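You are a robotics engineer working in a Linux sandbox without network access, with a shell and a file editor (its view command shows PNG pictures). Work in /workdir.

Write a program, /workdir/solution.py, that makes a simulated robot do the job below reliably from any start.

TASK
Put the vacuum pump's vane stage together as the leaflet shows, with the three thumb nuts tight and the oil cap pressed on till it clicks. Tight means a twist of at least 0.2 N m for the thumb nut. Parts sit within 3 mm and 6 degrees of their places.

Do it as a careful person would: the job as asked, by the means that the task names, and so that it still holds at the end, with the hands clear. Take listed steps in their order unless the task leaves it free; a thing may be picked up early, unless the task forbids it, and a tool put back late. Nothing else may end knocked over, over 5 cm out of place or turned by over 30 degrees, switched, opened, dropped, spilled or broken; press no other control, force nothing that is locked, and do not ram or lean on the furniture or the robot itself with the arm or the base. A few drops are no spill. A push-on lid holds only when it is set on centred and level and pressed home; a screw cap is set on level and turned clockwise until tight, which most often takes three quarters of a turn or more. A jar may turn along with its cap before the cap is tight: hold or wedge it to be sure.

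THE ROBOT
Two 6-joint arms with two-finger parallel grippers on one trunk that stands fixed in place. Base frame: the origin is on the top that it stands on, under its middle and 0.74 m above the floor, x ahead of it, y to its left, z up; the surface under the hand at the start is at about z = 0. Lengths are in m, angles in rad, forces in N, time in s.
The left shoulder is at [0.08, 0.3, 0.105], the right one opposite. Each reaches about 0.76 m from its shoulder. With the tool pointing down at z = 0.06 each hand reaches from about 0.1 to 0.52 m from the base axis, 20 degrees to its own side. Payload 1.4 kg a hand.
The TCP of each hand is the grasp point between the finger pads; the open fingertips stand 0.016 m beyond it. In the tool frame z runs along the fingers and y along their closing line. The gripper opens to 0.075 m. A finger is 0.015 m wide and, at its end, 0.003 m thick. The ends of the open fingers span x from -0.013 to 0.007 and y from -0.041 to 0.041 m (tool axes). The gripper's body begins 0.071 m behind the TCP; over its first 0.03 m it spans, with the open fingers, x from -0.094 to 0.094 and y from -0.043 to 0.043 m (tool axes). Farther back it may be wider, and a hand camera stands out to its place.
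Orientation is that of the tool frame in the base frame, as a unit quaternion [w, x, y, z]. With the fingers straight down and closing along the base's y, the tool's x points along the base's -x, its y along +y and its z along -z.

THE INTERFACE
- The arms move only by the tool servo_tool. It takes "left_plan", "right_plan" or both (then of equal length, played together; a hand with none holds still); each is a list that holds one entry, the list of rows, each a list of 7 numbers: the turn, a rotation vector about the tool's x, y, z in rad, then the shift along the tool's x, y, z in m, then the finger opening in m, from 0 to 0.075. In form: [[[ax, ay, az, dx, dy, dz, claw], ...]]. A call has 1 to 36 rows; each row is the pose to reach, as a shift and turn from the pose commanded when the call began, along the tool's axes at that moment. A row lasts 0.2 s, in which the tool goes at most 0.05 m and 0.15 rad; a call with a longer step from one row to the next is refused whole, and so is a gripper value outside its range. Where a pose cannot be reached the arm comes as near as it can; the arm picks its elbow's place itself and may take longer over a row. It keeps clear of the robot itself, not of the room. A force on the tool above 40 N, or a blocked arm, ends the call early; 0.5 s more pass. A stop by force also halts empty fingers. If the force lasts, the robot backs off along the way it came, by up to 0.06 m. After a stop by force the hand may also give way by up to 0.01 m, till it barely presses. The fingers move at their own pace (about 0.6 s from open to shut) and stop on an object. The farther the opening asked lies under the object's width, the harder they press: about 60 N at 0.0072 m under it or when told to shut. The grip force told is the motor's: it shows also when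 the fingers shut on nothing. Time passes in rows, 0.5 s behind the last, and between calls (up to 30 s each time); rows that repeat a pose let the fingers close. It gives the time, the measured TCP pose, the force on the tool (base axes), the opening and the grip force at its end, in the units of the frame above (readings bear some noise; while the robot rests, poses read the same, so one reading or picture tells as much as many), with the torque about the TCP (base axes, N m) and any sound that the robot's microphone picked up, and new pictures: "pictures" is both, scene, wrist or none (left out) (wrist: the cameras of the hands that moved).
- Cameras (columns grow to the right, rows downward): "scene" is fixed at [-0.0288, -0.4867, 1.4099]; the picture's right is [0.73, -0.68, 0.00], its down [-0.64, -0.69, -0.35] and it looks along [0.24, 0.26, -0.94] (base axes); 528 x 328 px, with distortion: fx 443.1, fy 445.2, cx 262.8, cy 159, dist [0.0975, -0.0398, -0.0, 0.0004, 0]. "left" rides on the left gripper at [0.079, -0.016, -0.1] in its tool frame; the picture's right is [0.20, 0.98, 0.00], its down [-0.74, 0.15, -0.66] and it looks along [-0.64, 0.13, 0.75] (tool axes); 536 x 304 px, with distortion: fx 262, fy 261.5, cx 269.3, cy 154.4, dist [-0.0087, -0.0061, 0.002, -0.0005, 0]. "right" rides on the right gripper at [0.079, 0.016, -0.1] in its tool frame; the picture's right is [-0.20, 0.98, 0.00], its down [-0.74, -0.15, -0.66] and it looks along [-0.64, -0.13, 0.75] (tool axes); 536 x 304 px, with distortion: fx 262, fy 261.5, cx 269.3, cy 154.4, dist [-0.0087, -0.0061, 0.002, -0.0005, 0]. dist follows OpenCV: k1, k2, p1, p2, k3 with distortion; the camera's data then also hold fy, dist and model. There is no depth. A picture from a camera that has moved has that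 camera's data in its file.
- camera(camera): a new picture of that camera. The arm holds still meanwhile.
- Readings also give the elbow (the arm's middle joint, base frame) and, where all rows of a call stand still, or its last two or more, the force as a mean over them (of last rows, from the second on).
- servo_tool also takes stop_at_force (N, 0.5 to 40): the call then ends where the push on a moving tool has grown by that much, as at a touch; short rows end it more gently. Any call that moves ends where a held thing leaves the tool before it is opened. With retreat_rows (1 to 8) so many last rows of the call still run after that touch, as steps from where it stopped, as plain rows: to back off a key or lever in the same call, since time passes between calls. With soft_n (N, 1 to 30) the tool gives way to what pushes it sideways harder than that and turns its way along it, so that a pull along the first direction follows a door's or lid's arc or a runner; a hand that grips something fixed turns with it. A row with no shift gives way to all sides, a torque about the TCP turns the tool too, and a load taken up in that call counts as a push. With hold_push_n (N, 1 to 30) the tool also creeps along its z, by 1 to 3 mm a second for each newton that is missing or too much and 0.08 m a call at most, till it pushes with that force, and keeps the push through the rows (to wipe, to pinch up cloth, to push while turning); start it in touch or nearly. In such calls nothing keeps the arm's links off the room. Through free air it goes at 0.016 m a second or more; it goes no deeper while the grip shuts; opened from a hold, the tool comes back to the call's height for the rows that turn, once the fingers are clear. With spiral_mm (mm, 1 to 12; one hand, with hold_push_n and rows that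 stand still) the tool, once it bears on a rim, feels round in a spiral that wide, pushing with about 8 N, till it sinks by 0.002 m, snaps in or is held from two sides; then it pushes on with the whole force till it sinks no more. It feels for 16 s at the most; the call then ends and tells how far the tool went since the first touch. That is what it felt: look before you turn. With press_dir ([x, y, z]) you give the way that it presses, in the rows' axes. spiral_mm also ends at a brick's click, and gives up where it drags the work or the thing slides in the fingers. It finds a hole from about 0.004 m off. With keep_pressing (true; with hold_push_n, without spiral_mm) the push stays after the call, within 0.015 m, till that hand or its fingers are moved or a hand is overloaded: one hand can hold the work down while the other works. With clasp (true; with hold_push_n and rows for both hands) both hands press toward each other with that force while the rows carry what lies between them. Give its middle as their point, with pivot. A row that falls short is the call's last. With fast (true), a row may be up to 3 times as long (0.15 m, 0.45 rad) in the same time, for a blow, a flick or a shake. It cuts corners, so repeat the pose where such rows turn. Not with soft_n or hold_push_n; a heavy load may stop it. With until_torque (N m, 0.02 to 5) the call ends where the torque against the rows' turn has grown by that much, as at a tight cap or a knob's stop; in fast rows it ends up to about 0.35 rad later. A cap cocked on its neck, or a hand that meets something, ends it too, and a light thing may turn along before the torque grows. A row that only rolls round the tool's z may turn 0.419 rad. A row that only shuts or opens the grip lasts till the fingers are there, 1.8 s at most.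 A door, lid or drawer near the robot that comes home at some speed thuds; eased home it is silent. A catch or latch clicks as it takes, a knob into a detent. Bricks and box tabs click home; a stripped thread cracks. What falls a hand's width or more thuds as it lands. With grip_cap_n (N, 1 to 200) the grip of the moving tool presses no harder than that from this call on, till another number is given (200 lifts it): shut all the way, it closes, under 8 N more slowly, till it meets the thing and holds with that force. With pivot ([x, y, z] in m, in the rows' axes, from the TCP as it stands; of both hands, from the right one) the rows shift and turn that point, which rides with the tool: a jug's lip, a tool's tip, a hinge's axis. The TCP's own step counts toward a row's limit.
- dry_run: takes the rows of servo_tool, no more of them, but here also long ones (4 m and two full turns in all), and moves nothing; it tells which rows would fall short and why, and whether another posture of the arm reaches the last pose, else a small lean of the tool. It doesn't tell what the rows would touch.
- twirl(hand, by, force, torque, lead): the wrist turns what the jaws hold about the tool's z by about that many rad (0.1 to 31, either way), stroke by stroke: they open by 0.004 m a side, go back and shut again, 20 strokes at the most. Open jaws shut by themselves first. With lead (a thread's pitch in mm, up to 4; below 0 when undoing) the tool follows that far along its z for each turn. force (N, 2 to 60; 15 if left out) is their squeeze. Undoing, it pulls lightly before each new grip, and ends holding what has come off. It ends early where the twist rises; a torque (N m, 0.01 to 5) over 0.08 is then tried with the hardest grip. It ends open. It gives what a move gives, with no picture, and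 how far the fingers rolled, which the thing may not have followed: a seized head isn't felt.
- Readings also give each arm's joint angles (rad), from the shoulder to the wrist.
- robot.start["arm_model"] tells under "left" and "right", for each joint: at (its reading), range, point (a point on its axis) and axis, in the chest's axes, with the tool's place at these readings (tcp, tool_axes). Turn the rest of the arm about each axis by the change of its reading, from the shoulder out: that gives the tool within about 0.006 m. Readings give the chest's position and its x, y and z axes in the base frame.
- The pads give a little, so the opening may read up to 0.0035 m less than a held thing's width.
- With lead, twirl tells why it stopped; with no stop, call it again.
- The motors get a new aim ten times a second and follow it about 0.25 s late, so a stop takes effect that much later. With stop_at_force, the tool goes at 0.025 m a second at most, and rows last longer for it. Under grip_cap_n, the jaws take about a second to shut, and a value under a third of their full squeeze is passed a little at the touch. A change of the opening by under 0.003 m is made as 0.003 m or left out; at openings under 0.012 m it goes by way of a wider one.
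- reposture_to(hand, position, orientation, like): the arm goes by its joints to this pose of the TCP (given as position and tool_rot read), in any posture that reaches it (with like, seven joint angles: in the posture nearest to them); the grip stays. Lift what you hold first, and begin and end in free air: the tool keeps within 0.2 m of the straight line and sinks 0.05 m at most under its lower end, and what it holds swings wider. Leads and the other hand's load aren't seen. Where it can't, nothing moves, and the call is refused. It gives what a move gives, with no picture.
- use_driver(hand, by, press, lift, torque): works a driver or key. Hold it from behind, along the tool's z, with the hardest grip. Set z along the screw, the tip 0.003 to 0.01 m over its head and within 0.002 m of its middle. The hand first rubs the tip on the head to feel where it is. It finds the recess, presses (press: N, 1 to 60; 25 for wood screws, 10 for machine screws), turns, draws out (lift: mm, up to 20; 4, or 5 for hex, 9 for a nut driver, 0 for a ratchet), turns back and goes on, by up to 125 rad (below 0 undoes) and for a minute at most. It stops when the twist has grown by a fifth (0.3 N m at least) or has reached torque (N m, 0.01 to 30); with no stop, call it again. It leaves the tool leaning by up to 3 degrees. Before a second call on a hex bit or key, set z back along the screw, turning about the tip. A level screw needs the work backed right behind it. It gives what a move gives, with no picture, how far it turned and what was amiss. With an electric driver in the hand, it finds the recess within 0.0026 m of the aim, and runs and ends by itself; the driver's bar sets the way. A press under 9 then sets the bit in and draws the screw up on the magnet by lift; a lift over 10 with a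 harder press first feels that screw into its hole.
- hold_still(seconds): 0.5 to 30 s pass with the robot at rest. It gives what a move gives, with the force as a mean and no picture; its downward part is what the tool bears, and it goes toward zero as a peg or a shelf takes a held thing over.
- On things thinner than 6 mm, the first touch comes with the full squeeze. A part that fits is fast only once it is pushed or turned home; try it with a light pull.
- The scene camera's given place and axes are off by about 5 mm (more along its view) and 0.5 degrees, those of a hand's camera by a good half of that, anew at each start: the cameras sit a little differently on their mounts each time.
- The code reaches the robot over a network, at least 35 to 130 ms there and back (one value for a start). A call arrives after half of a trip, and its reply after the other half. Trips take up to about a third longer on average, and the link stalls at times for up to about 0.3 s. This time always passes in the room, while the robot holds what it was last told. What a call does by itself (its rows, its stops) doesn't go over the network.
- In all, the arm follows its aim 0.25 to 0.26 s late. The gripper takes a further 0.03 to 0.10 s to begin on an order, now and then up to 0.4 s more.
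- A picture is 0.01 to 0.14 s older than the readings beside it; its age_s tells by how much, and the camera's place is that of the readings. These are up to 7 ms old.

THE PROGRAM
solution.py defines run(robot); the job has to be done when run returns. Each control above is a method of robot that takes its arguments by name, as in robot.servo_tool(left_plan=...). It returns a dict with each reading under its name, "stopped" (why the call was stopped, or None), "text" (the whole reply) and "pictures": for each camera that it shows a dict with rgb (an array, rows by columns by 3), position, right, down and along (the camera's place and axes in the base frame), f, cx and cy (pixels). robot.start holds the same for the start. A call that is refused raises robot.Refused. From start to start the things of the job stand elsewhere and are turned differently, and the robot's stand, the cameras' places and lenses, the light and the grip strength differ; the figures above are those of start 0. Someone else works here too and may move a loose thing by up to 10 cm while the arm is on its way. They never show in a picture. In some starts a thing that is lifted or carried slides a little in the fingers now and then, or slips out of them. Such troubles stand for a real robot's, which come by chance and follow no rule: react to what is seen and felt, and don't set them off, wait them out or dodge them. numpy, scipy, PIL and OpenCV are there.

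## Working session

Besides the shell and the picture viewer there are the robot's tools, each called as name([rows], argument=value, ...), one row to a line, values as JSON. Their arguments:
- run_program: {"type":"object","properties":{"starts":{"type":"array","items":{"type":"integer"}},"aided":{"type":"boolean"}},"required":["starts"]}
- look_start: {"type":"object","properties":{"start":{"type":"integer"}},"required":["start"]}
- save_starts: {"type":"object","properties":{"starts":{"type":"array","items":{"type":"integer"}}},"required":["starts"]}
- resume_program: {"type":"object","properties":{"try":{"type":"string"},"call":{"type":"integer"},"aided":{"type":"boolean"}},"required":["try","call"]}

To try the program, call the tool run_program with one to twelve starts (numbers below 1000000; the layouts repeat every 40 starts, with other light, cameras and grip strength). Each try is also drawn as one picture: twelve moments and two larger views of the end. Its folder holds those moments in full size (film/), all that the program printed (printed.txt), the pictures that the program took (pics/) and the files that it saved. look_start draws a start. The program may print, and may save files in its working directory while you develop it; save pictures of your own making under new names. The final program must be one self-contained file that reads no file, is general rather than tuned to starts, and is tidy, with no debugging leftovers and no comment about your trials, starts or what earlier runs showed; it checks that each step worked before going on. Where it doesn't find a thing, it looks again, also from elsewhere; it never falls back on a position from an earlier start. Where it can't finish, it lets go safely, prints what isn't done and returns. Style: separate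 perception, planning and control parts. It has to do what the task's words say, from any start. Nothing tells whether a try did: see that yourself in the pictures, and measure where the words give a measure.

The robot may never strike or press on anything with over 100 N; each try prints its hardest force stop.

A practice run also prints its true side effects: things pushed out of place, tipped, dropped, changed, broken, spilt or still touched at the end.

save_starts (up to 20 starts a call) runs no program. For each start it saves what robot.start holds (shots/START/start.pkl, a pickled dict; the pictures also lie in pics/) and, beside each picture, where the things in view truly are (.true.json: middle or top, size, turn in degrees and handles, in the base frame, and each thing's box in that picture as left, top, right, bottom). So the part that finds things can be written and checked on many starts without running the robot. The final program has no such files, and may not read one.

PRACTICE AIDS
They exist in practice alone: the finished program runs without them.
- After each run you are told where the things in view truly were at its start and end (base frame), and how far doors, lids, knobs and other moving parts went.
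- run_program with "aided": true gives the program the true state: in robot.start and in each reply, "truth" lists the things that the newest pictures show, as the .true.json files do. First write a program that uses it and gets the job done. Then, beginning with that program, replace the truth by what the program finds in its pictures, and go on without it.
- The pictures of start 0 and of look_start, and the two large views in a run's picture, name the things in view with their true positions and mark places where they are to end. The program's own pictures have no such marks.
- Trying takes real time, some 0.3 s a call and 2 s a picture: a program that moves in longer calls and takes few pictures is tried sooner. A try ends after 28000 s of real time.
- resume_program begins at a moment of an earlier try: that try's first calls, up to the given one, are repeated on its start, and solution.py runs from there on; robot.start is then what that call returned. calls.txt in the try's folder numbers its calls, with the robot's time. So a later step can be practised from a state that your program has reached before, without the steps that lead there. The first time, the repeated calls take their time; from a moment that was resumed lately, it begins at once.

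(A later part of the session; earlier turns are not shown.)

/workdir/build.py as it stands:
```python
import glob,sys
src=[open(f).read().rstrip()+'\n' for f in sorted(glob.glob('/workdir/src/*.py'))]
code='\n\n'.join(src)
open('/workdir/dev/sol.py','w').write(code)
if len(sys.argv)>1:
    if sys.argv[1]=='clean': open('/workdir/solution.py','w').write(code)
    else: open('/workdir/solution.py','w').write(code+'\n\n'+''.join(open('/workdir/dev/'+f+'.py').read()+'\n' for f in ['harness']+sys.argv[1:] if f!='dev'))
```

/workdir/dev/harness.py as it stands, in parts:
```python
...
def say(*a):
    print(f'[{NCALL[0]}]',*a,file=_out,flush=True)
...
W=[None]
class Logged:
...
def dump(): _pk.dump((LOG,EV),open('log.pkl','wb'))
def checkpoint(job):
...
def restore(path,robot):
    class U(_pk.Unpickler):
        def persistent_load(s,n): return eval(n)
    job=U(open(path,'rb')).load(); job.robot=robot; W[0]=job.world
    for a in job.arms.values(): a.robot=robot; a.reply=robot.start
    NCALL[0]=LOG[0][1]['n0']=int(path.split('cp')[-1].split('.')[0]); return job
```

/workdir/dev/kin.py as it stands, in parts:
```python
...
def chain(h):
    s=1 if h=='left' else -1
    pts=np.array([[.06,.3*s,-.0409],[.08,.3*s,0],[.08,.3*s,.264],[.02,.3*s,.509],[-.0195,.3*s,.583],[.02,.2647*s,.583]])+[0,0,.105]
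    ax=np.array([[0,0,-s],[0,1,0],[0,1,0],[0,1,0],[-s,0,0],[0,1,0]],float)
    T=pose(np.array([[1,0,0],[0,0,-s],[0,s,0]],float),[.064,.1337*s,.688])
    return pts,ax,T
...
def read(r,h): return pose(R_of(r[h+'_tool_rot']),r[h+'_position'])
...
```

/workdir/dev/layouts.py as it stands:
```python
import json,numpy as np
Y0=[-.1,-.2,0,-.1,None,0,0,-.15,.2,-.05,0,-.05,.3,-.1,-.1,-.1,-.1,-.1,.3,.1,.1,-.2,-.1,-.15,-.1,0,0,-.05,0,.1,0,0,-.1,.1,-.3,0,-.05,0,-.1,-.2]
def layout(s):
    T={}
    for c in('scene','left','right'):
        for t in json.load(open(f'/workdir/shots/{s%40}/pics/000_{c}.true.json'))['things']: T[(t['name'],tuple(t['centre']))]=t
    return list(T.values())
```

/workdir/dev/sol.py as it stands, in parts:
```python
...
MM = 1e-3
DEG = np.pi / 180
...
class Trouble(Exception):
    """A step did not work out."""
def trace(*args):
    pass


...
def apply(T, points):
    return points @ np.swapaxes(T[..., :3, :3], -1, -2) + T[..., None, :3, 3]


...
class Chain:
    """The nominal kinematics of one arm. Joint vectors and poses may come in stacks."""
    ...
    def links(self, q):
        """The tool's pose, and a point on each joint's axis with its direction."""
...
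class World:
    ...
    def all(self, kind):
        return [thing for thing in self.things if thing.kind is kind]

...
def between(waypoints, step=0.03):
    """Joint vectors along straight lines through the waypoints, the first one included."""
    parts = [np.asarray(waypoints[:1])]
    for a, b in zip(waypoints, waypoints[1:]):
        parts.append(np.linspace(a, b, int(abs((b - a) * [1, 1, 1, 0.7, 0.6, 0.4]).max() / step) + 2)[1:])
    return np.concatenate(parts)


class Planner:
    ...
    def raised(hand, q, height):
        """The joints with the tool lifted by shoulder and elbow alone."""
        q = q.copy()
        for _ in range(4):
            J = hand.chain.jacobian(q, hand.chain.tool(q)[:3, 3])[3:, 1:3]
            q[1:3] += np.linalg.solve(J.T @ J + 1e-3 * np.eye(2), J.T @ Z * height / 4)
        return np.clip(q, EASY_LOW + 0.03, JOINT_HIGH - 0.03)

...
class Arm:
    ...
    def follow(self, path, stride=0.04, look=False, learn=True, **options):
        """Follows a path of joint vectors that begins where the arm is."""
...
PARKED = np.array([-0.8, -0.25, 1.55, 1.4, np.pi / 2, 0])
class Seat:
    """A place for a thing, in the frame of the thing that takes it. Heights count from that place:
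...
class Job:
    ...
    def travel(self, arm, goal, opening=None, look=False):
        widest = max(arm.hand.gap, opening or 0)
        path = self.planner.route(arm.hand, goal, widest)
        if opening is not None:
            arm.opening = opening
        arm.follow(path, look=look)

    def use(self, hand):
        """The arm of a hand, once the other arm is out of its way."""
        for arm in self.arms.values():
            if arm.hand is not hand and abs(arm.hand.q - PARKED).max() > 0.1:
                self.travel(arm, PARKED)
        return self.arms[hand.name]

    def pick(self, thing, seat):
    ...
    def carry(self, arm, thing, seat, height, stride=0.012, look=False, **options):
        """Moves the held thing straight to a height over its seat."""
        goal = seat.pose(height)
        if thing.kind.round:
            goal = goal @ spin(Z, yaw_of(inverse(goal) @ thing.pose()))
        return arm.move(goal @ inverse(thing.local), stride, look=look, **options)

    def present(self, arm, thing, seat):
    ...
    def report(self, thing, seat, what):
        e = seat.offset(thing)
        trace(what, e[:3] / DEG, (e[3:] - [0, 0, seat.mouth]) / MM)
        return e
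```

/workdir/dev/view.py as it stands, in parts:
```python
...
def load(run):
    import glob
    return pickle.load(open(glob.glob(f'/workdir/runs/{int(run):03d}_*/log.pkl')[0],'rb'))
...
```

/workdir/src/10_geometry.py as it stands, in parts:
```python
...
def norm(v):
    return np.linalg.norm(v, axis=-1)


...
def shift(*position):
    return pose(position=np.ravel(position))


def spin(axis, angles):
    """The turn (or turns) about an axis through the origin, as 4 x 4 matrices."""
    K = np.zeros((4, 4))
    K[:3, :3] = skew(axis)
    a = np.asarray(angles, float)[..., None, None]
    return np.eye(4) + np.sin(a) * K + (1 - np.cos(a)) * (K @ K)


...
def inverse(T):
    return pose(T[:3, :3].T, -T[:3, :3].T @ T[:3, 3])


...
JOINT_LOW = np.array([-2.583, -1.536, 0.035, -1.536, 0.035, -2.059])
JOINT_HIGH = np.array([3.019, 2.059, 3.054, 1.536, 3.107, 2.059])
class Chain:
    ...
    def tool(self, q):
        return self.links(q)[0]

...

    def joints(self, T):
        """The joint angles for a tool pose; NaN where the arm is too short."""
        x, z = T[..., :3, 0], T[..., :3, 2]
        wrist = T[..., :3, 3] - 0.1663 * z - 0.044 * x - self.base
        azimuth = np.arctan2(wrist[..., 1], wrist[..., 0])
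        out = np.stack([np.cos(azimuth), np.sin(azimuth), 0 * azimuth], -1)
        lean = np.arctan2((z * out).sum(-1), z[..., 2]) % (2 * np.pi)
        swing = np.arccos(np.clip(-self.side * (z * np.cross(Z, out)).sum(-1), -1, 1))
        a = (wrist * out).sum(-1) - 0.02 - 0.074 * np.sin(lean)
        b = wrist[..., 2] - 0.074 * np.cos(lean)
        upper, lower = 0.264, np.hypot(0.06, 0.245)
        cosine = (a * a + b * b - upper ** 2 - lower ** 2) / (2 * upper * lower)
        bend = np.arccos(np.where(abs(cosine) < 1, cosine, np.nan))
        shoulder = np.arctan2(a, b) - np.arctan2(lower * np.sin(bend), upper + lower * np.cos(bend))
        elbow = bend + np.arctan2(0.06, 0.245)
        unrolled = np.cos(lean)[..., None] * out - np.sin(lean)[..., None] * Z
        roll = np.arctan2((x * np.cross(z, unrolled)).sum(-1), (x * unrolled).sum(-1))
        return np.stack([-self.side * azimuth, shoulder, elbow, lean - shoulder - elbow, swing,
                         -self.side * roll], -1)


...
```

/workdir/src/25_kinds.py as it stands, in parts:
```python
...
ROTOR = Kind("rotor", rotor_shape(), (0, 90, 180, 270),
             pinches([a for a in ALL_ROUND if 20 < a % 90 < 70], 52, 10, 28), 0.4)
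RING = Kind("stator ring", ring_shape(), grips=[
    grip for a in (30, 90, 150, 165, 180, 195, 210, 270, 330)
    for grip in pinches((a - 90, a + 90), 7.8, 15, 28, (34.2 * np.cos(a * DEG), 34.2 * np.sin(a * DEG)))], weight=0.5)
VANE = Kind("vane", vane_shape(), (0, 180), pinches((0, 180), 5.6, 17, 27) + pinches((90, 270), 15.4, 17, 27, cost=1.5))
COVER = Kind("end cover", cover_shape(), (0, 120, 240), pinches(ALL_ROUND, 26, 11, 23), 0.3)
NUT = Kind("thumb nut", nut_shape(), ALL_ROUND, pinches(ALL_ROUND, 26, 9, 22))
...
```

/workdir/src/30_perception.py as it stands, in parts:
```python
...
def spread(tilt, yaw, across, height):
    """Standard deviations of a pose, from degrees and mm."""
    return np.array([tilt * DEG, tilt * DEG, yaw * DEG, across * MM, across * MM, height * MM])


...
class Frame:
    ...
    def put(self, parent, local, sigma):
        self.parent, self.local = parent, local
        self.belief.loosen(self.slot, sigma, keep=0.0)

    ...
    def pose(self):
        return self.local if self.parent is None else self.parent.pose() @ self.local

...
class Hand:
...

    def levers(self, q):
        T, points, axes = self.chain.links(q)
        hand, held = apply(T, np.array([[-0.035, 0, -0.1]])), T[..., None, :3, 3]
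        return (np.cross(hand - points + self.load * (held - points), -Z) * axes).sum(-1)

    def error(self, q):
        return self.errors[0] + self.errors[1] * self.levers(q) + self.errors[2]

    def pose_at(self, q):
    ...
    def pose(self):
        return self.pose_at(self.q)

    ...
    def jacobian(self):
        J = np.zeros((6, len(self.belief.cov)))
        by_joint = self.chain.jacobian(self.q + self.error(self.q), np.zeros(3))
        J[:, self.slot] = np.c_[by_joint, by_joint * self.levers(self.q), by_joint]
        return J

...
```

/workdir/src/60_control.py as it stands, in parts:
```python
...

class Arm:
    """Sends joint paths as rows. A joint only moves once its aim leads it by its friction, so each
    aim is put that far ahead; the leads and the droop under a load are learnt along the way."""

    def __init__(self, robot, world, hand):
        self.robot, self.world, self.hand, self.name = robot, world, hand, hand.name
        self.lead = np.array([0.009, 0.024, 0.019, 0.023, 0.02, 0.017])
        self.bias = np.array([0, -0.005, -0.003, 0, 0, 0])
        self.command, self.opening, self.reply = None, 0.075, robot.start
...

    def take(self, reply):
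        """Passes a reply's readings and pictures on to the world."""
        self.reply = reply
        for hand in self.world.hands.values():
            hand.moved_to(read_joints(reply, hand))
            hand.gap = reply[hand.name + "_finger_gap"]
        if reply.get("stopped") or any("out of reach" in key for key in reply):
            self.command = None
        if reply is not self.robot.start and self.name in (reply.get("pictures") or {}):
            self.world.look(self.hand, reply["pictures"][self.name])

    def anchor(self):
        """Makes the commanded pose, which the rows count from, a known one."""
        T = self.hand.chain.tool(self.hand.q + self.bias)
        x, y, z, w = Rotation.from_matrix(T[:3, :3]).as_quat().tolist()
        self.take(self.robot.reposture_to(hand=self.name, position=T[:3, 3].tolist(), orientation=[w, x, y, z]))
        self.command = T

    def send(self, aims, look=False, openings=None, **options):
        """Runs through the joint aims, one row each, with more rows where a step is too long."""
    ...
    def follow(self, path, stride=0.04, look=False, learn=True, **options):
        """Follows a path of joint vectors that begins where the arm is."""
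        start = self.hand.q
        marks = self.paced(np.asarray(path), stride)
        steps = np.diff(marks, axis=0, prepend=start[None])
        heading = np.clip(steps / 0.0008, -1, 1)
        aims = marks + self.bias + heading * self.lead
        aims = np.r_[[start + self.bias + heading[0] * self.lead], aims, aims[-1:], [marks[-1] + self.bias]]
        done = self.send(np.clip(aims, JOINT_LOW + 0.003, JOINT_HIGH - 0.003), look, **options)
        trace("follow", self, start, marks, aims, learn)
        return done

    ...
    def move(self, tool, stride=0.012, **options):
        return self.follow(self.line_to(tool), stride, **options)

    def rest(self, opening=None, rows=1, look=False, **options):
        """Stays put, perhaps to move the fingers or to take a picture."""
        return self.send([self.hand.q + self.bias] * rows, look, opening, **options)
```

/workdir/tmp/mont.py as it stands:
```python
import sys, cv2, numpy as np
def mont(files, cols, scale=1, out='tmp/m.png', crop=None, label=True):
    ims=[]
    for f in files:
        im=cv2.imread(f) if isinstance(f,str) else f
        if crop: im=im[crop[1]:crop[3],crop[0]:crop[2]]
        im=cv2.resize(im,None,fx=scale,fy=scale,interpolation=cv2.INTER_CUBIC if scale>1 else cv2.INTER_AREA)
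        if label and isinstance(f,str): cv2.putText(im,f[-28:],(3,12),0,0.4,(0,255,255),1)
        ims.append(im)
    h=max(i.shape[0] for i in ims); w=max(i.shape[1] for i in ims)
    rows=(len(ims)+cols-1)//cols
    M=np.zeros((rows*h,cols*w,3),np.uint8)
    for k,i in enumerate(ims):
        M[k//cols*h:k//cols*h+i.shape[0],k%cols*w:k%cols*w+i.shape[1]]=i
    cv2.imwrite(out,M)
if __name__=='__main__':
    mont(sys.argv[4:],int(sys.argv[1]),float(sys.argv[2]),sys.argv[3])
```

```bash
cd /workdir && python - <<'E'
import sys; sys.path.insert(0,'dev')
from view import *
np.set_printoptions(precision=1,suppress=True,linewidth=200)
for run in (10,12):
  LOG,EV=load(run)
  for e in EV:
    if e['ev']=='follow':
        print(run,e['n'],e['hand'][0],e['load'],'q',e['end'].round(2),'step',((e['marks'][-1]-e['start'])*1e3).round(0),'miss',((e['end']-e['marks'][-1])*1e3))
E
dev/tr 12 35 70 m | grep -v "^\[[0-9]*\] [a-z]" | cut -c1-170
```

```text
10 2 l 0.0 q [-0.8 -0.3  1.6  1.4  1.6 -0. ] step [-812. -683.  220.   22.   21.  -16.] miss [ -5.8 -12.6  -3.8   2.2   5.1 -12. ]
10 4 r 0.0 q [-0.8 -0.3  1.5  1.4  1.6  0. ] step [-810. -693.  260.  -10.   21.  -17.] miss [  9.3 -13.7 -10.   -6.8   7.1   5.5]
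10 5 l 0.0 q [ 0.9 -0.2  1.6  1.4  1.6  0. ] step [1701.   63.  104.   -2.   -6.   12.] miss [ -0.9   5.3  -3.5   1.5 -18.1   0.5]
10 6 l 0.0 q [1.1 0.1 1.4 1.4 1.6 0.9] step [ 201.  295. -197.   -1.   18.  900.] miss [-0.3  1.1  0.7  5.5 -2.4 -5.1]
10 7 l 0.0 q [-0.8 -0.3  1.6  1.4  1.6 -0. ] step [-1896.  -351.    99.    -5.     3.  -895.] miss [ -3.1 -11.   -0.5   1.   21.3  -6.8]
10 8 r 0.0 q [ 0.9 -0.2  1.6  1.4  1.6 -0. ] step [1681.   63.  108.    7.   -6.   -6.] miss [ -9.6   2.9  -1.2  -1.8 -19.7 -21.4]
10 9 r 0.0 q [1.1 0.1 1.5 1.4 1.6 0.9] step [ 210.  297. -199.    2.   20.  921.] miss [ 2.   3.8  7.4 -1.9 -2.9 -8.1]
10 10 r 0.0 q [-0.8 -0.3  1.6  1.4  1.6  0. ] step [-1891.  -354.    93.     2.     4.  -892.] miss [  0.3 -11.7   3.9  -5.1  19.8   0.7]
10 11 l 0.0 q [-0.   0.2  1.8  1.1  1.8  1.6] step [ 799.  463.  247. -252.  177. 1570.] miss [ -2.6  -3.6  -4.    3.   -6.3 -12.6]
10 12 l 0.0 q [0.  0.2 1.9 1.  1.8 1.6] step [  17.   48.   90. -124.   17.   21.] miss [-4.3  1.6 -9.3  2.9 -5.2 -1.7]
10 13 l 0.0 q [0.  0.2 1.9 1.  1.8 1.6] step [10. -3.  7.  0.  6.  3.] miss [-0.9  0.3 -0.7  0.4  0.   6.5]
10 15 l 0.0 q [0.  0.2 1.8 1.1 1.8 1.6] step [ -0. -28. -88. 116.  -0.   0.] miss [-0.2 -0.6  6.4 -2.6  0.1  0.1]
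10 16 l 0.0 q [0.8 0.4 1.4 1.3 1.8 1.3] step [ 743.  184. -352.  111.   -5. -305.] miss [ 1.1  2.2 -2.5  2.8 -4.5 -0.3]
10 17 l 0.0 q [0.8 0.4 1.5 1.2 1.8 1.3] step [ -6. -23.  49. -43.  -0.  -6.] miss [ 1.6 10.4 -6.4  4.4 -0.2 -4.4]
10 18 l 0.0 q [0.8 0.4 1.5 1.2 1.8 1.3] step [ -0.  -8.  29. -31.  -0.  -0.] miss [ -0.2   1.1 -12.8  12.6  -0.1   1.3]
10 21 l 0.0 q [0.8 0.4 1.6 1.1 1.8 1.3] step [ -1.  25.   6. -13.  -1.  -1.] miss [ -0.5 -23.4  -6.2  12.8  -0.3   0.3]
10 23 l 0 q [0.8 0.4 1.4 1.3 1.8 1.3] step [  -0.   -6. -110.  117.   -0.    0.] miss [-0.3  4.3  4.2 -3.9 -0.5 -1.8]
10 24 l 0 q [-0.1  0.2  1.8  1.1  1.4 -1.6] step [ -799.  -152.   342.  -108.  -344. -2887.] miss [  1.  -10.6   8.6  -6.7   4.5   5.2]
10 25 l 0 q [-0.1  0.2  1.9  1.   1.4 -1.6] step [  -2.   49.   78. -107.   -1.   -6.] miss [ 1.2 -1.1 -2.9  1.6  0.5 -6.7]
10 27 l 0.0 q [-0.   0.2  1.8  1.2  1.4 -1.6] step [ -0. -28. -88. 116.  -0.   0.] miss [ 0.7  2.1 -5.8  2.7  0.5  0.3]
10 28 l 0.0 q [ 0.9  0.6  1.1  1.3  1.5 -0.4] step [ 967.  421. -717.  107.   93. 1237.] miss [ 2.9 -3.9  2.6 -4.  -4.5 -4.9]
10 29 l 0.0 q [ 0.9  0.6  1.1  1.2  1.5 -0.4] step [ -8.   2.  24. -28.  -2.  -8.] miss [ 0.5 -2.6 -4.7  5.8  1.  -3.5]
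10 30 l 0.0 q [ 0.9  0.6  1.1  1.2  1.5 -0.4] step [ -1.   1.  35. -34.  -3.  -1.] miss [ 2.  -2.7 -4.9  6.3 -4.1  1.3]
10 33 l 0.0 q [ 0.9  0.6  1.2  1.2  1.5 -0.4] step [  1.  11.  20. -19.   3.   0.] miss [ -0.6 -14.1 -14.8  13.9  -1.6  -0.6]
10 35 l 0 q [ 0.9  0.6  1.1  1.3  1.5 -0.4] step [   0.   12. -139.  127.   -0.   -0.] miss [-0.1 -9.4  9.9 -8.3 -1.3 -1.1]
12 36 l 0 q [-0.1 -0.3  2.4  1.1  1.6  0.5] step [-1015.  -893.  1303.  -196.    82.   942.] miss [  5.9 -16.9  -4.4   8.8   1.6  -1.7]
12 37 l 0 q [-0.1 -0.2  2.4  0.9  1.6  0.5] step [ -20.   67.   91. -145.    6.  -13.] miss [ -2.3   1.1  -2.9   7.3  -5.  -10.5]
12 39 l 0.4 q [-0.1 -0.3  2.4  1.1  1.6  0.5] step [ -0. -44. -94. 138.  -0.  -0.] miss [  0.6   4.2  13.7 -22.    0.5   1. ]
12 40 l 0.4 q [ 1.   0.5  1.3  1.4  1.6 -1.3] step [ 1127.   742. -1081.   338.    15. -1858.] miss [ -3.9   7.5  20.7  -4.7 -17.4   6.1]
12 41 l 0.4 q [ 1.   0.5  1.3  1.4  1.6 -1.4] step [  5. -11.   9. -27.  13. -12.] miss [ -1.3   9.5   1.3  14.  -10.1  -0.5]
12 42 l 0.4 q [ 1.   0.5  1.3  1.4  1.6 -1.4] step [  2. -10.  -1. -16.   7.   1.] miss [-1.9 10.2 -0.2 -6.1 -7.5 -0.6]
12 43 l 0.4 q [ 1.   0.5  1.3  1.4  1.6 -1.3] step [ -0. -11.   2.   6.   7.   1.] miss [-1.6 10.5  5.4 -3.6 -6.4  0.9]
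12 44 l 0.4 q [ 1.   0.5  1.3  1.4  1.6 -1.3] step [ -0. -12.  -4.   4.   7.  -1.] miss [ 0.3 11.4  3.8 -3.4 -7.1  0.8]
12 45 l 0.4 q [ 1.   0.5  1.4  1.3  1.6 -1.4] step [ -0. -12.  37. -38.   7.  -1.] miss [-0.4 12.1  3.8 -5.9 -4.1 -1.9]
12 46 l 0.4 q [ 1.   0.5  1.4  1.3  1.6 -1.3] step [  0.  -8.  65. -68.   3.   4.] miss [ 0.5  6.7 -7.1  5.9 -1.   3.5]
12 48 l 0 q [ 1.   0.5  1.3  1.4  1.6 -1.3] step [   0.   -3. -115.  118.   -0.    0.] miss [ 0.9  2.8 13.2 -8.4 -0.5 -1. ]
12 49 l 0 q [-0.8 -0.2  1.6  1.4  1.6 -0. ] step [-1818.  -732.   244.    26.   -24.  1340.] miss [ 7.   4.   9.  -1.3  0.3 -8.5]
12 50 r 0.0 q [1.5 0.8 1.  1.2 2.1 1.3] step [2276. 1043. -557. -195.  480. 1271.] miss [ -3.8  -4.5  39.7 -23.1 -11.8   1.4]
12 51 r 0.0 q [-0.8 -0.3  1.6  1.4  1.6  0. ] step [-2272. -1027.   514.   223.  -487. -1272.] miss [ 16.3 -18.6  -2.1   0.3  33.3  22.4]
12 52 l 0 q [ 0.8 -0.3  2.3  1.   1.3 -1. ] step [ 1616.   -41.   755.  -435.  -285. -1040.] miss [  1.7 -11.4  -2.4  -1.2   0.7   3.2]
12 53 l 0 q [ 0.8 -0.3  2.3  1.   1.3 -1.1] step [ 2.  9. -2.  3. -2. -1.] miss [-1.9  7.6 -0.6  2.5 -0.  -0.8]
12 54 l 0 q [ 0.8 -0.3  2.3  1.   1.3 -1. ] step [-1. -6. -2. -0. -0.  2.] miss [  4.7 -19.2   2.1   0.1   0.6   8.8]
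12 55 l 0 q [ 0.8 -0.2  2.4  0.8  1.3 -1.1] step [  -2.   55.   95. -133.   -1.  -10.] miss [ 2.  -0.1  0.6  4.7  0.9 -0.5]
12 57 l 0.5 q [ 0.8 -0.3  2.3  1.   1.3 -1.1] step [  0. -37. -98. 134.  -0.  -0.] miss [ -1.  -14.2   5.8   0.7   0.2  -2.3]
12 58 l 0.5 q [0.9 0.2 1.5 1.2 1.8 0.8] step [  53.  534. -846.  243.  561. 1882.] miss [-3.7 -4.3 11.  -6.7 -7.  -9. ]
12 59 l 0.5 q [0.9 0.2 1.5 1.2 1.9 0.8] step [  1.   2.  26. -31.  10.   5.] miss [-0.7 -1.3 -0.5  0.9 -1.2  1.5]
12 60 l 0.5 q [0.9 0.2 1.6 1.1 1.9 0.8] step [ -0.  -0.  42. -41.   1.  -3.] miss [ 0.6 -1.2  3.   3.6 -0.4 -3.2]
12 61 l 0.5 q [0.9 0.2 1.7 1.  1.9 0.8] step [  -1.    4.  117. -126.   -0.    2.] miss [-1.  -4.2  6.9 -1.  -0.   3.2]
12 63 l 0 q [0.9 0.2 1.6 1.1 1.9 0.8] step [  -0.   -3. -115.  118.   -0.    0.] miss [-0.9 -0.1  6.8 -2.5 -0.2 -1.3]
12 64 l 0 q [-0.8 -0.3  1.6  1.4  1.6  0. ] step [-1672.  -470.   -15.   268.  -277.  -830.] miss [  2.2 -11.5   7.5  -3.3   6.1   3.3]
12 65 r 0.0 q [-0.3 -0.3  2.3  1.3  1.1 -1.9] step [  495.   -18.   752.   -98.  -527. -1880.] miss [-14.1 -14.6   6.5   0.9  20.6   1.1]
12 66 r 0.0 q [-0.3 -0.2  2.4  1.2  1.1 -1.8] step [  28.   36.  102. -143.  -13.   33.] miss [-20.3   6.7   9.9  10.7   8.9  -6. ]
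12 67 r 0.0 q [-0.3 -0.3  2.4  1.2  1.1 -1.8] step [ 20. -15.  -7. -15. -11.  21.] miss [-17.7 -11.4   6.4   4.4  12.3 -11.9]
12 68 r 0.0 q [-0.3 -0.3  2.4  1.1  1.1 -1.8] step [ 19.   9.  -4.  -9. -13.  27.] miss [-20.4   8.1   4.4  -0.4  12.2  -8.2]
12 70 r 0.0 q [-0.3 -0.3  2.3  1.3  1.1 -1.8] step [ -0. -36. -99. 135.  -0.  -0.] miss [ -9.5 -16.6  14.2 -11.2   0.8   0.4]
[36]   servo_tool left rows 20 t 106.1 gap 0.0681 F [0.2, -0.2, -0.4] M [-0.02, 0.0, 0.0]  
[37]   servo_tool left rows 7 t 108.2 gap 0.0681 F [-0.3, 1.4, -0.2] M [-0.03, 0.03, -0.04]  
[38]   servo_tool left rows 4 t 109.7 gap 0.0514 F [-0.4, 0.0, -0.1] M [-0.04, 0.03, -0.04]  
[39]   servo_tool left rows 7 t 111.8 gap 0.0514 F [-0.1, 0.7, -3.8] M [-0.01, -0.01, -0.02]  
[40]   servo_tool left rows 31 t 119.0 gap 0.0514 F [-1.2, 0.6, -3.9] M [0.01, 0.01, 0.0]  
[41]   servo_tool left rows 5 t 120.8 gap 0.0514 F [1.5, -0.3, -0.9] M [-0.01, 0.01, 0.01]  
[42]   servo_tool left rows 5 t 122.6 gap 0.0514 F [-0.7, 0.2, -4.5] M [0.02, -0.07, -0.02]  
[43]   servo_tool left rows 5 t 124.4 gap 0.0514 F [0.1, -0.6, -2.8] M [0.0, 0.01, 0.01]  
[44]   servo_tool left rows 5 t 126.2 gap 0.0514 F [0.6, -0.6, -3.3] M [0.02, -0.06, 0.0]  
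[44] CHECKPOINT
[45]   servo_tool left rows 5 t 128.0 gap 0.0514 F [0.1, -0.2, -3.0] M [0.03, -0.03, -0.02]  
[46]   servo_tool left rows 6 t 130.0 gap 0.0514 F [-0.1, -0.2, -1.6] M [-0.03, -0.03, 0.03]  
[47]   servo_tool left rows 3 t 131.3 gap 0.0585 F [0.5, -0.9, -0.5] M [0.02, 0.0, 0.0]  
[48]   servo_tool left rows 7 t 133.3 gap 0.0585 F [0.0, 0.0, 0.1] M [-0.01, 0.02, -0.01]  
[48] [('dowel pin', [0.323, -0.04, 0.061], -75.0, 2), ('dowel pin', [0.323, 0.041, 0.06], -150.0, 2), ('slotted rotor', [0.297, 0.0, 0.066], 0.0, 0)]
[48] CHECKPOINT
[49]   servo_tool left rows 31 t 140.7 gap 0.0585 F [0.8, -0.3, 1.2] M [-0.02, -0.01, 0.0]  
[50]   servo_tool right rows 26 t 146.7 gap 0.0241 F [-0.7, 0.7, 0.0] M [0.0, 0.03, -0.02]  
[51]   servo_tool right rows 26 t 153.1 gap 0.0241 F [-0.2, 0.8, -0.6] M [0.02, 0.01, -0.05]  
[52]   servo_tool left rows 26 t 159.1 gap 0.0233 F [-0.9, -0.1, -0.2] M [-0.01, 0.02, 0.01]  
[53]   servo_tool left rows 5 t 161.1 gap 0.0233 F [0.7, 0.3, 0.1] M [0.0, 0.0, 0.01]  
[54]   servo_tool left rows 5 t 163.1 gap 0.0233 F [-1.3, 0.4, -0.4] M [0.0, 0.01, 0.0]  
[55]   servo_tool left rows 7 t 165.4 gap 0.0233 F [0.3, -0.6, 0.0] M [0.02, -0.02, 0.02]  
[56]   servo_tool left rows 4 t 166.9 gap 0.0 F [0.2, -1.3, 0.7] M [-0.01, 0.05, -0.01]  
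[57]   servo_tool left rows 7 t 168.9 gap 0.0 F [-0.6, -0.3, 0.5] M [-0.01, -0.06, 0.0]  
[58]   servo_tool left rows 20 t 174.0 gap 0.0 F [-0.8, 0.9, -0.7] M [-0.05, 0.0, 0.0]  
[59]   servo_tool left rows 5 t 175.7 gap 0.0 F [-0.2, 0.8, -0.3] M [-0.02, 0.01, -0.01]  
[59] CHECKPOINT
[60]   servo_tool left rows 5 t 177.5 gap 0.0 F [0.2, -0.7, 0.2] M [0.0, 0.01, -0.02]  
[61]   servo_tool left rows 7 t 179.7 gap 0.0 F [0.7, -0.4, 0.2] M [0.0, -0.03, 0.04]  
[62]   servo_tool left rows 3 t 181.0 gap 0.0059 F [0.5, -2.1, 0.0] M [0.01, 0.02, 0.06]  
[63]   servo_tool left rows 7 t 183.0 gap 0.0059 F [-0.3, 0.1, -1.3] M [-0.03, 0.02, 0.0]  
[63] [('dowel pin', [0.323, -0.04, 0.061], -75.0, 2), ('dowel pin', [0.323, 0.041, 0.06], -150.0, 2), ('slotted rotor', [0.297, 0.0, 0.066], 0.0, 0)]
[63] CHECKPOINT
[64]   servo_tool left rows 17 t 187.4 gap 0.0059 F [-0.5, 0.5, -0.3] M [-0.02, 0.03, 0.0]  
[65]   servo_tool right rows 24 t 193.1 gap 0.0311 F [-0.8, 0.8, 0.7] M [-0.02, 0.02, -0.04]  
[66]   servo_tool right rows 7 t 195.2 gap 0.0311 F [-0.1, -1.2, 0.2] M [-0.01, 0.01, 0.02]  
[67]   servo_tool right rows 5 t 197.0 gap 0.0311 F [-1.1, 0.4, -0.5] M [0.04, -0.01, 0.01]  
[68]   servo_tool right rows 5 t 198.8 gap 0.0311 F [-0.1, -0.1, -0.5] M [0.0, 0.01, 0.02]  
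[69]   servo_tool right rows 4 t 200.4 gap 0.0144 F [0.4, 1.5, 0.3] M [-0.02, -0.02, 0.08]  
[70]   servo_tool right rows 7 t 202.4 gap 0.0144 F [-1.3, 0.3, 0.0] M [0.02, -0.04, -0.02]  
[70] Traceback (most recent call last):
  File "solution.py", line 1273, in run
    ins(job,v,Seat(rotor,spin(Z,k*np.pi/2)@shift(.0185,0,0),.028,.013),.5)
    ~~~^^^^^^^^^^^^^^^^^^^^^^^^^^^^^^^^^^^^^^^^^^^^^^^^^^^^^^^^^^^^^^^^^^^
  File "solution.py", line 1249, in ins
    arm=job.pick(thing,seat); job.present(arm,thing,seat)
                              ~~~~~~~~~~~^^^^^^^^^^^^^^^^
  File "solution.py", line 1159, in present
    raise Trouble("out of reach")
<run_path>.Trouble: out of reach
```

```bash
cd /workdir && cat > tmp/fr.py <<'E'
import sys; sys.path.insert(0,'dev')
from view import *
np.set_printoptions(precision=1,suppress=True,linewidth=200)
R=[]
for run in (10,12):
  LOG,EV=load(run)
  for e in EV:
    if e['ev']=='follow' and not (run==10 and e['n'] in(18,21,30,33)) and not(run==12 and e['n']>50 and e['hand']=='right') and not(run==12 and e['n'] in(46,50)):
        ch=Chain(1 if e['hand']=='left' else -1); q=e['end']; T,p,a=ch.links(q)
        lv=lambda x:(np.cross(x-p,-Z)*a).sum(-1)
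        load_=.25 if e['load']==.4 else 0
        m=np.r_[[e['start']],e['marks']]; h=np.clip((m[-1]-m[-2])/.0008,-1,1)
        R.append((h,lv(apply(T,np.array([[-.035,0,-.1]]))),load_*9.8*lv(T[:3,3]),(e['aims'][-2]-q)*1e3,(m[-1]-m[0])*1e3))
h,l,w,y,st=map(np.array,zip(*R))
for j in range(6):
    ok=(abs(h[:,j])==1)&(abs(st[:,j])>5)
    A=np.c_[h[:,j],h[:,j]*(abs(l[:,j])-.25*(j in(1,2))),np.ones(len(h)),l[:,j]-.25*(j in(1,2)),w[:,j]][ok]
    x=np.linalg.solve(A.T@A+np.diag([0,1e-3,0,1e-3,1e-3]),A.T@y[ok,j]); print(j,ok.sum(),x,'rms',(A@x-y[ok,j]).std().round(1),'lever',(l[:,j].min()*100).round(),(l[:,j].max()*100).round())
E
python tmp/fr.py
```

```text
0 21 [10.3  0.   0.4  0.   0. ] rms 3.7 lever 0.0 0.0
1 35 [ 20.2  61.8  -2.3 -24.5  -9.6] rms 4.3 lever 16.0 43.0
2 37 [ 22.   12.4  -4.2 -94.4 -19.6] rms 5.3 lever 22.0 28.0
3 29 [  26.1  -18.    -0.5   26.4 -129.8] rms 5.1 lever -1.0 6.0
4 19 [ 22.4  49.3  -1.1 -11.9 -44.8] rms 3.6 lever -1.0 1.0
5 21 [18.6 -0.6  3.6 -1.5  5. ] rms 5.1 lever -0.0 0.0
```

```bash
cd /workdir && python - <<'E'
import re
p='src/30_perception.py'; s=open(p).read()
s=s.replace('''    def levers(self, q):
        T, points, axes = self.chain.links(q)
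        hand, held = apply(T, np.array([[-0.035, 0, -0.1]])), T[..., None, :3, 3]
        return (np.cross(hand - points + self.load * (held - points), -Z) * axes).sum(-1)

    def error(self, q):
        return self.errors[0] + self.errors[1] * self.levers(q) + self.errors[2]
''','''    def strain(self, q):
        own, held = self.chain.levers(q)
        return own + held * self.load / 0.7

    def error(self, q):
        return self.errors[0] + self.errors[1] * self.strain(q) + self.errors[2]
''').replace("by_joint * self.levers(self.q)","by_joint * self.strain(self.q)")
open(p,'w').write(s)
p='src/10_geometry.py'; s=open(p).read()
s=s.replace('''    def joints(self, T):''','''    def levers(self, q):
        """The levers that the weights of the gripper and of a held thing have on each joint."""
        T, points, axes = self.links(q)
        return [(np.cross(apply(T, np.array([mass])) - points, -Z) * axes).sum(-1)
                for mass in ((-0.035, 0, -0.1), (0, 0, 0))]

    def joints(self, T):''')
open(p,'w').write(s)
p='src/60_control.py'; s=open(p).read()
a=s.index('class Arm:'); b=s.index('    def take(')
s=s[:a]+'''class Lag:
    """A joint stops short of its aim by its friction, and droops under weight. This learns by how
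    much, with a small Kalman filter for each joint."""

    def __init__(self, hand):
        self.hand = hand
        # Columns: friction, its growth with reach, droop, its growth with reach and with the load.
        self.terms = MM * np.array([[10, 0, 0, 0, 0], [20, 60, -2, -10, -120], [21, 20, -4, -30, -120],
                                    [24, 0, 0, 0, -1000], [22, 0, 0, 0, -700], [18, 0, 0, 0, -700]])
        sigma = abs(self.terms) * 0.25 + MM * np.array([1, 15, 3, 25, 0])
        self.cov = sigma[:, :, None] ** 2 * np.eye(5)

    def causes(self, q, heading):
        own, held = self.hand.chain.levers(q)
        own = own - [0, 0.25, 0.25, 0, 0, 0]
        return np.stack(np.broadcast_arrays(heading, heading * own, 1, own, held * self.hand.load), -1)

    def aim(self, q, heading=0.0):
        """The aim that brings the joints to q, each coming from the side that its heading tells."""
        return q + (self.causes(q, heading) * self.terms).sum(-1)

    def learn(self, miss, heading, driven):
        self.cov[:, 2, 2] += 0.001 ** 2
        for j, causes in zip(np.flatnonzero(driven), self.causes(self.hand.q, heading)[driven]):
            gain = self.cov[j] @ causes / (causes @ self.cov[j] @ causes + 0.004 ** 2 + 0.1 * miss[j] ** 2)
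            self.terms[j] -= gain * miss[j]
            self.cov[j] -= np.outer(gain, causes @ self.cov[j])


class Arm:
    """Turns joint paths into rows for one arm, and passes what it is told on to the world."""

    def __init__(self, robot, world, hand):
        self.robot, self.world, self.hand, self.name = robot, world, hand, hand.name
        self.lag, self.command, self.opening = Lag(hand), None, 0.075
        self.take(robot.start)

'''+s[b:]
s=s.replace("T = self.hand.chain.tool(self.hand.q + self.bias)","T = self.hand.chain.tool(self.lag.aim(self.hand.q))")
s=s.replace('''        aims = marks + self.bias + heading * self.lead
        aims = np.r_[[start + self.bias + heading[0] * self.lead], aims, aims[-1:], [marks[-1] + self.bias]]
        done = self.send(np.clip(aims, JOINT_LOW + 0.003, JOINT_HIGH - 0.003), look, **options)
        trace("follow", self, start, marks, aims, learn)
''','''        aims = self.lag.aim(np.r_[[start], marks, marks[-1:], marks[-1:]], np.r_[heading[:1], heading, heading[-1:], 0 * heading[:1]])
        done = self.send(np.clip(aims, JOINT_LOW + 0.003, JOINT_HIGH - 0.003), look, **options)
        trace("follow", self, start, marks, aims, learn)
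        miss = self.hand.q - marks[-1]
        if done and learn:
            self.lag.learn(miss, heading[-1], (abs(heading[-1]) == 1) & (abs(marks[-1] - start) > 0.006))
        if abs(marks[-1] - start).max() > 0.4 or learn and abs(miss).max() > 0.015:
            self.command = None
''')
s=s.replace("self.send([self.hand.q + self.bias] * rows","self.send([self.lag.aim(self.hand.q)] * rows")
open(p,'w').write(s)
p='src/25_kinds.py'; s=open(p).read()
s=s.replace("52, 10, 28), 0.4)","52, 10, 28), 0.25)").replace("weight=0.5)","weight=0.3)").replace("26, 11, 23), 0.3)","26, 11, 23), 0.2)")
open(p,'w').write(s)
E
cat > dev/e1.py <<'E'
def tru(arm,name=None):
    return [(t['name'][:10],[round(c*1e3) for c in t['centre']],t['yaw'],t['tilt']) for t in arm.reply.get('truth',[]) if (t['name']==name if name else abs(t['centre'][0]-.3)<.06 and t['centre'][2]>.05)]
def spiral(arm,push=8,mm=4):
    d=(inverse(arm.hand.pose())[:3,:3]@-Z).tolist()
    r=arm.robot.servo_tool(**{arm.name+'_plan':[[[0,0,0,0,0,0,0.]]*2]},hold_push_n=push,spiral_mm=mm,press_dir=d,pictures='wrist')
    arm.take(r); arm.command=None
def ins(job,thing,seat,tol=.7):
    arm=job.pick(thing,seat); say(tru(arm,thing.name)); job.present(arm,thing,seat)
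    say('in hand',arm.hand.gap)
    for k in range(4):
        job.carry(arm,thing,seat,seat.mouth+.004,look=True); e=job.report(thing,seat,'hover')
        if norm(e[3:5])<tol*MM: break
    say(tru(arm,thing.name)); checkpoint(job)
    job.carry(arm,thing,seat,seat.mouth-.006,look=True,learn=False); e=job.report(thing,seat,'down')
    if e[5]>seat.mouth-.0035:
        spiral(arm); e=job.report(thing,seat,'spiral')
    if e[5]<seat.mouth-.0035:
        job.carry(arm,thing,seat,seat.release,look=True,learn=False); e=job.report(thing,seat,'in')
    say(tru(arm,thing.name))
    if e[5]>seat.release+.004: raise Trouble('stuck')
    arm.rest(arm.hand.gap+.007,rows=3); thing.put(seat.parent,seat.local,spread(.5,2,.5,1)); arm.hand.load=0
    arm.move(shift(0,0,.03)@arm.hand.pose(),look=True); job.report(thing,seat,'left'); say(tru(arm))
    checkpoint(job)
def run(robot):
    robot=Logged(robot); job=restore('/workdir/runs/012_start5/cp48.pkl',robot); w=job.world
    for a in job.arms.values(): a.lag=Lag(a.hand); a.command=None
    try:
        rotor,ring,cover=w.all(ROTOR)[0],w.all(RING)[0],w.all(COVER)[0]
        ring.put(None,shift(.154,.067,0)@spin(Z,253*DEG),spread(.05,2,3,.2))
        ins(job,ring,Seat(job.pump,np.eye(4),.051,.014))
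        for k,v in enumerate(w.all(VANE)):
            ins(job,v,Seat(rotor,spin(Z,k*np.pi/2)@shift(.0185,0,0),.028,.013),.5)
        ins(job,cover,Seat(job.pump,shift(0,0,.028),.023,0))
    except Exception: say(_tb.format_exc()); print(_tb.format_exc())
    dump()
E
python build.py truth e1 && python -c "import solution"; rm -f trace.txt
```

```text
(no output)
```

resume_program(try="012_start5", call=48, aided=true)

```text
start 5: the program ran to its end; ended at 203 s after 34 calls; force stops 0; side effects: vp vane3 is still touched; picture: runs/013_start5/film.png
truly, at the start (base frame, m): dowel pin middle [0.38, 0.332, 0.021], turned -90.0 degrees; dowel pin middle [0.38, 0.288, 0.021], turned -90.0 degrees; slotted rotor middle [0.212, 0.296, 0.014], turned 171.0 degrees; stator ring middle [0.155, 0.139, 0.014], turned 162.0 degrees; vane middle [0.23, -0.183, 0.018], turned 0.0 degrees; vane middle [0.23, -0.221, 0.018], turned 0.0 degrees; vane middle [0.23, -0.259, 0.018], turned 0.0 degrees; vane middle [0.23, -0.297, 0.018], turned 0.0 degrees; end cover middle [0.341, -0.316, 0.016], turned -120.0 degrees; thumb nut middle [0.133, -0.01, 0.011], turned -99.0 degrees; thumb nut middle [0.041, -0.169, 0.011], turned 110.0 degrees; thumb nut middle [0.42, -0.059, 0.011], turned 78.0 degrees; oil cap middle [0.169, -0.131, 0.008], turned 30.0 degrees; leaflet middle [0.636, -0.101, 0.133], turned -88.0 degrees; oil can middle [0.66, 0.5, 0.093], turned -75.0 degrees; parts bin middle [0.62, -0.58, 0.063], turned -92.0 degrees
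truly, at the end (base frame, m): dowel pin middle [0.323, -0.04, 0.061], turned -75.0 degrees; dowel pin middle [0.323, 0.041, 0.06], turned -150.0 degrees; slotted rotor middle [0.297, 0.0, 0.066], turned 0.0 degrees; stator ring middle [0.155, 0.139, 0.014], turned 162.0 degrees; vane middle [0.23, -0.183, 0.018], turned 0.0 degrees; vane middle [0.23, -0.221, 0.018], turned 0.0 degrees; vane middle [0.23, -0.259, 0.018], turned 0.0 degrees; vane middle [0.229, -0.296, 0.048], turned -2.0 degrees; end cover middle [0.341, -0.316, 0.016], turned -120.0 degrees; thumb nut middle [0.133, -0.01, 0.011], turned -99.0 degrees; thumb nut middle [0.041, -0.169, 0.011], turned 110.0 degrees; thumb nut middle [0.42, -0.059, 0.011], turned 78.0 degrees; oil cap middle [0.169, -0.131, 0.008], turned 30.0 degrees; leaflet middle [0.636, -0.101, 0.133], turned -88.0 degrees
Traceback (most recent call last):
  File "solution.py", line 1313, in run
    ins(job,v,Seat(rotor,spin(Z,k*np.pi/2)@shift(.0185,0,0),.028,.013),.5)
    ~~~^^^^^^^^^^^^^^^^^^^^^^^^^^^^^^^^^^^^^^^^^^^^^^^^^^^^^^^^^^^^^^^^^^^
  File "solution.py", line 1289, in ins
    arm=job.pick(thing,seat); say(tru(arm,thing.name)); job.present(arm,thing,seat)
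                                                        ~~~~~~~~~~~^^^^^^^^^^^^^^^^
  File "solution.py", line 1194, in present
    raise Trouble("out of reach")
<run_path>.Trouble: out of reach
```

```bash
cd /workdir && python - <<'E'
import pickle,sys,numpy as np
sys.path.insert(0,'dev')
from layouts import *
np.set_printoptions(precision=2,suppress=True,linewidth=200)
for s in range(40):
    r=pickle.load(open(f'shots/{s}/start.pkl','rb'))
    L=layout(s); P=[t for t in L if t['name'] in('slotted rotor','stator ring','end cover','thumb nut','oil cap')]
    def d(name):
        o=[t for t in L if t['name']==name]
        if not o: return None
        o=o[0]; a=np.radians(o['yaw']); R=np.array([[np.cos(a),np.sin(a)],[-np.sin(a),np.cos(a)]])
        return round(min(np.linalg.norm(np.maximum(abs(R@(np.array(p['centre'][:2])-o['centre'][:2]))-np.array(o['size'][:2])/2,0)) for p in P),2)
    o=''
    for h in('left','right'):
        q=np.array(r[h+'_joint angles'])
        if abs(q[0])>.1 or abs(q[1]-.44)>.1: o+=f' {h} {q} {r[h+"_position"]}'
    c=r['pictures']['scene']
    print(s,len(P),'bin',d('parts bin'),'can',d('oil can'),np.array(c['position']),o)
print([ (t['name'],t['size']) for t in layout(0)][-3:])
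E
```

```text
0 7 bin None can 0.29 [-0.03 -0.49  1.41] 
1 7 bin None can 0.22 [-0.07 -0.01  1.08]  right [-1.09  0.39  0.    1.39  1.38  1.58 -1.07] [0.186, -0.6255, 0.1168]
2 7 bin 0.22 can 0.44 [-0.09  0.01  1.16] 
3 7 bin None can 0.21 [-0.04 -0.48  1.4 ] 
4 7 bin 0.19 can None [-0.13  0.36  1.47] 
5 7 bin 0.25 can 0.45 [-0.14  0.01  1.03] 
6 7 bin 0.21 can 0.36 [-0.22 -0.77  0.35] 
7 6 bin None can 0.26 [-0.06 -0.28  1.44] 
8 7 bin 0.33 can None [-0.06  0.06  1.08]  left [-1.09  0.39  0.    1.43  1.33  1.57 -1.07] [0.1868, 0.6271, 0.1065]
9 7 bin 0.34 can 0.29 [-0.06  0.07  1.03] 
10 6 bin 0.23 can 0.35 [-0.08  0.01  1.08] 
11 7 bin 0.22 can 0.11 [-0.05  0.06  1.4 ] 
12 7 bin 0.19 can None [0.06 0.11 1.14]  left [-1.09  0.39  0.    1.42  1.33  1.57 -1.07] [0.1884, 0.6301, 0.1074]
13 7 bin None can 0.19 [-0.09  0.24  1.4 ] 
14 7 bin None can 0.26 [ 0.03 -0.06  1.11] 
15 7 bin None can 0.34 [-0.1  -0.33  1.42] 
16 6 bin None can 0.23 [-0.12 -1.    0.95] 
17 7 bin None can 0.35 [-0.14 -0.43  1.44] 
18 7 bin 0.22 can None [-0.17  0.13  1.49]  left [-1.09  0.39  0.    1.42  1.34  1.57 -1.07] [0.1868, 0.6277, 0.1087]
19 7 bin 0.19 can 0.2 [-0.13  0.39  1.4 ] 
20 7 bin 0.29 can 0.22 [-0.24  0.31  1.47] 
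21 6 bin None can 0.42 [-0.1  -0.74  1.  ] 
22 6 bin None can 0.42 [-0.15 -0.13  1.48] 
23 7 bin None can 0.33 [-0.04  0.08  1.09]  right [-0.86  0.07  0.    1.77  1.33  1.57 -0.84] [0.2014, -0.5159, 0.1218]
24 7 bin None can 0.32 [-0.15 -0.37  1.4 ] 
25 7 bin 0.31 can 0.26 [-0.04 -0.38  1.37] 
26 7 bin 0.23 can 0.22 [-0.22  0.51  0.66] 
27 7 bin 0.2 can 0.37 [-0.23 -1.05  0.98] 
28 6 bin 0.19 can 0.18 [-0.19  0.53  0.78] 
29 7 bin 0.23 can 0.36 [-0.26  0.24  1.49] 
30 7 bin 0.19 can 0.17 [-0.21  0.59  0.82] 
31 7 bin 0.29 can 0.35 [-0.07  0.17  1.06] 
32 7 bin None can 0.25 [ 0.02 -0.28  1.08] 
33 7 bin 0.27 can 0.4 [-0.4   0.82  1.05] 
34 6 bin None can 0.36 [-0.06 -0.06  1.14] 
35 6 bin 0.18 can 0.19 [-0.07 -0.35  1.33] 
36 7 bin 0.19 can 0.3 [-0.17 -0.05  1.46] 
37 7 bin 0.26 can 0.43 [-0.13 -0.23  1.4 ] 
38 7 bin None can 0.34 [-0.09  0.65  0.68] 
39 7 bin None can 0.34 [-0.01 -0.09  1.17]  right [-1.09  0.39  0.    1.39  1.38  1.58 -1.07] [0.1868, -0.6267, 0.1168]
[('oil cap', [0.022, 0.022, 0.016]), ('leaflet', [0.42, 0.193, 0.265]), ('oil can', [0.186, 0.078, 0.186])]
```

```bash
cd /workdir && cat > dev/e2.py <<'E'
SURVEY=np.array([[1.09,.18,1.36,1.2,1.46,-.9],[.68,-.22,1.7,1.32,1.45,-.62],[.05,-.34,1.8,1.42,1.76,.76],[-.36,-.27,1.75,1.44,1.65,.79],[-1.22,-.25,1.61,1.43,1.84,-1.56]])
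def run(robot):
    robot=Logged(robot); job=Job(robot); w=W[0]=job.world
    try:
        for arm in job.arms.values():
            up=job.planner.raised(arm.hand,arm.hand.q,.1)
            arm.follow(between([arm.hand.q,up,PARKED]),look=True)
        for arm in job.arms.values():
            job.use(arm.hand)
            for q in SURVEY[::-1]: job.travel(arm,q,look=True)
        job.use(w.hands['left'])
        robot.camera(camera='scene')
    except Exception: say(_tb.format_exc()); print(_tb.format_exc())
    dump()
E
python build.py e2
```

```text
(no output)
```

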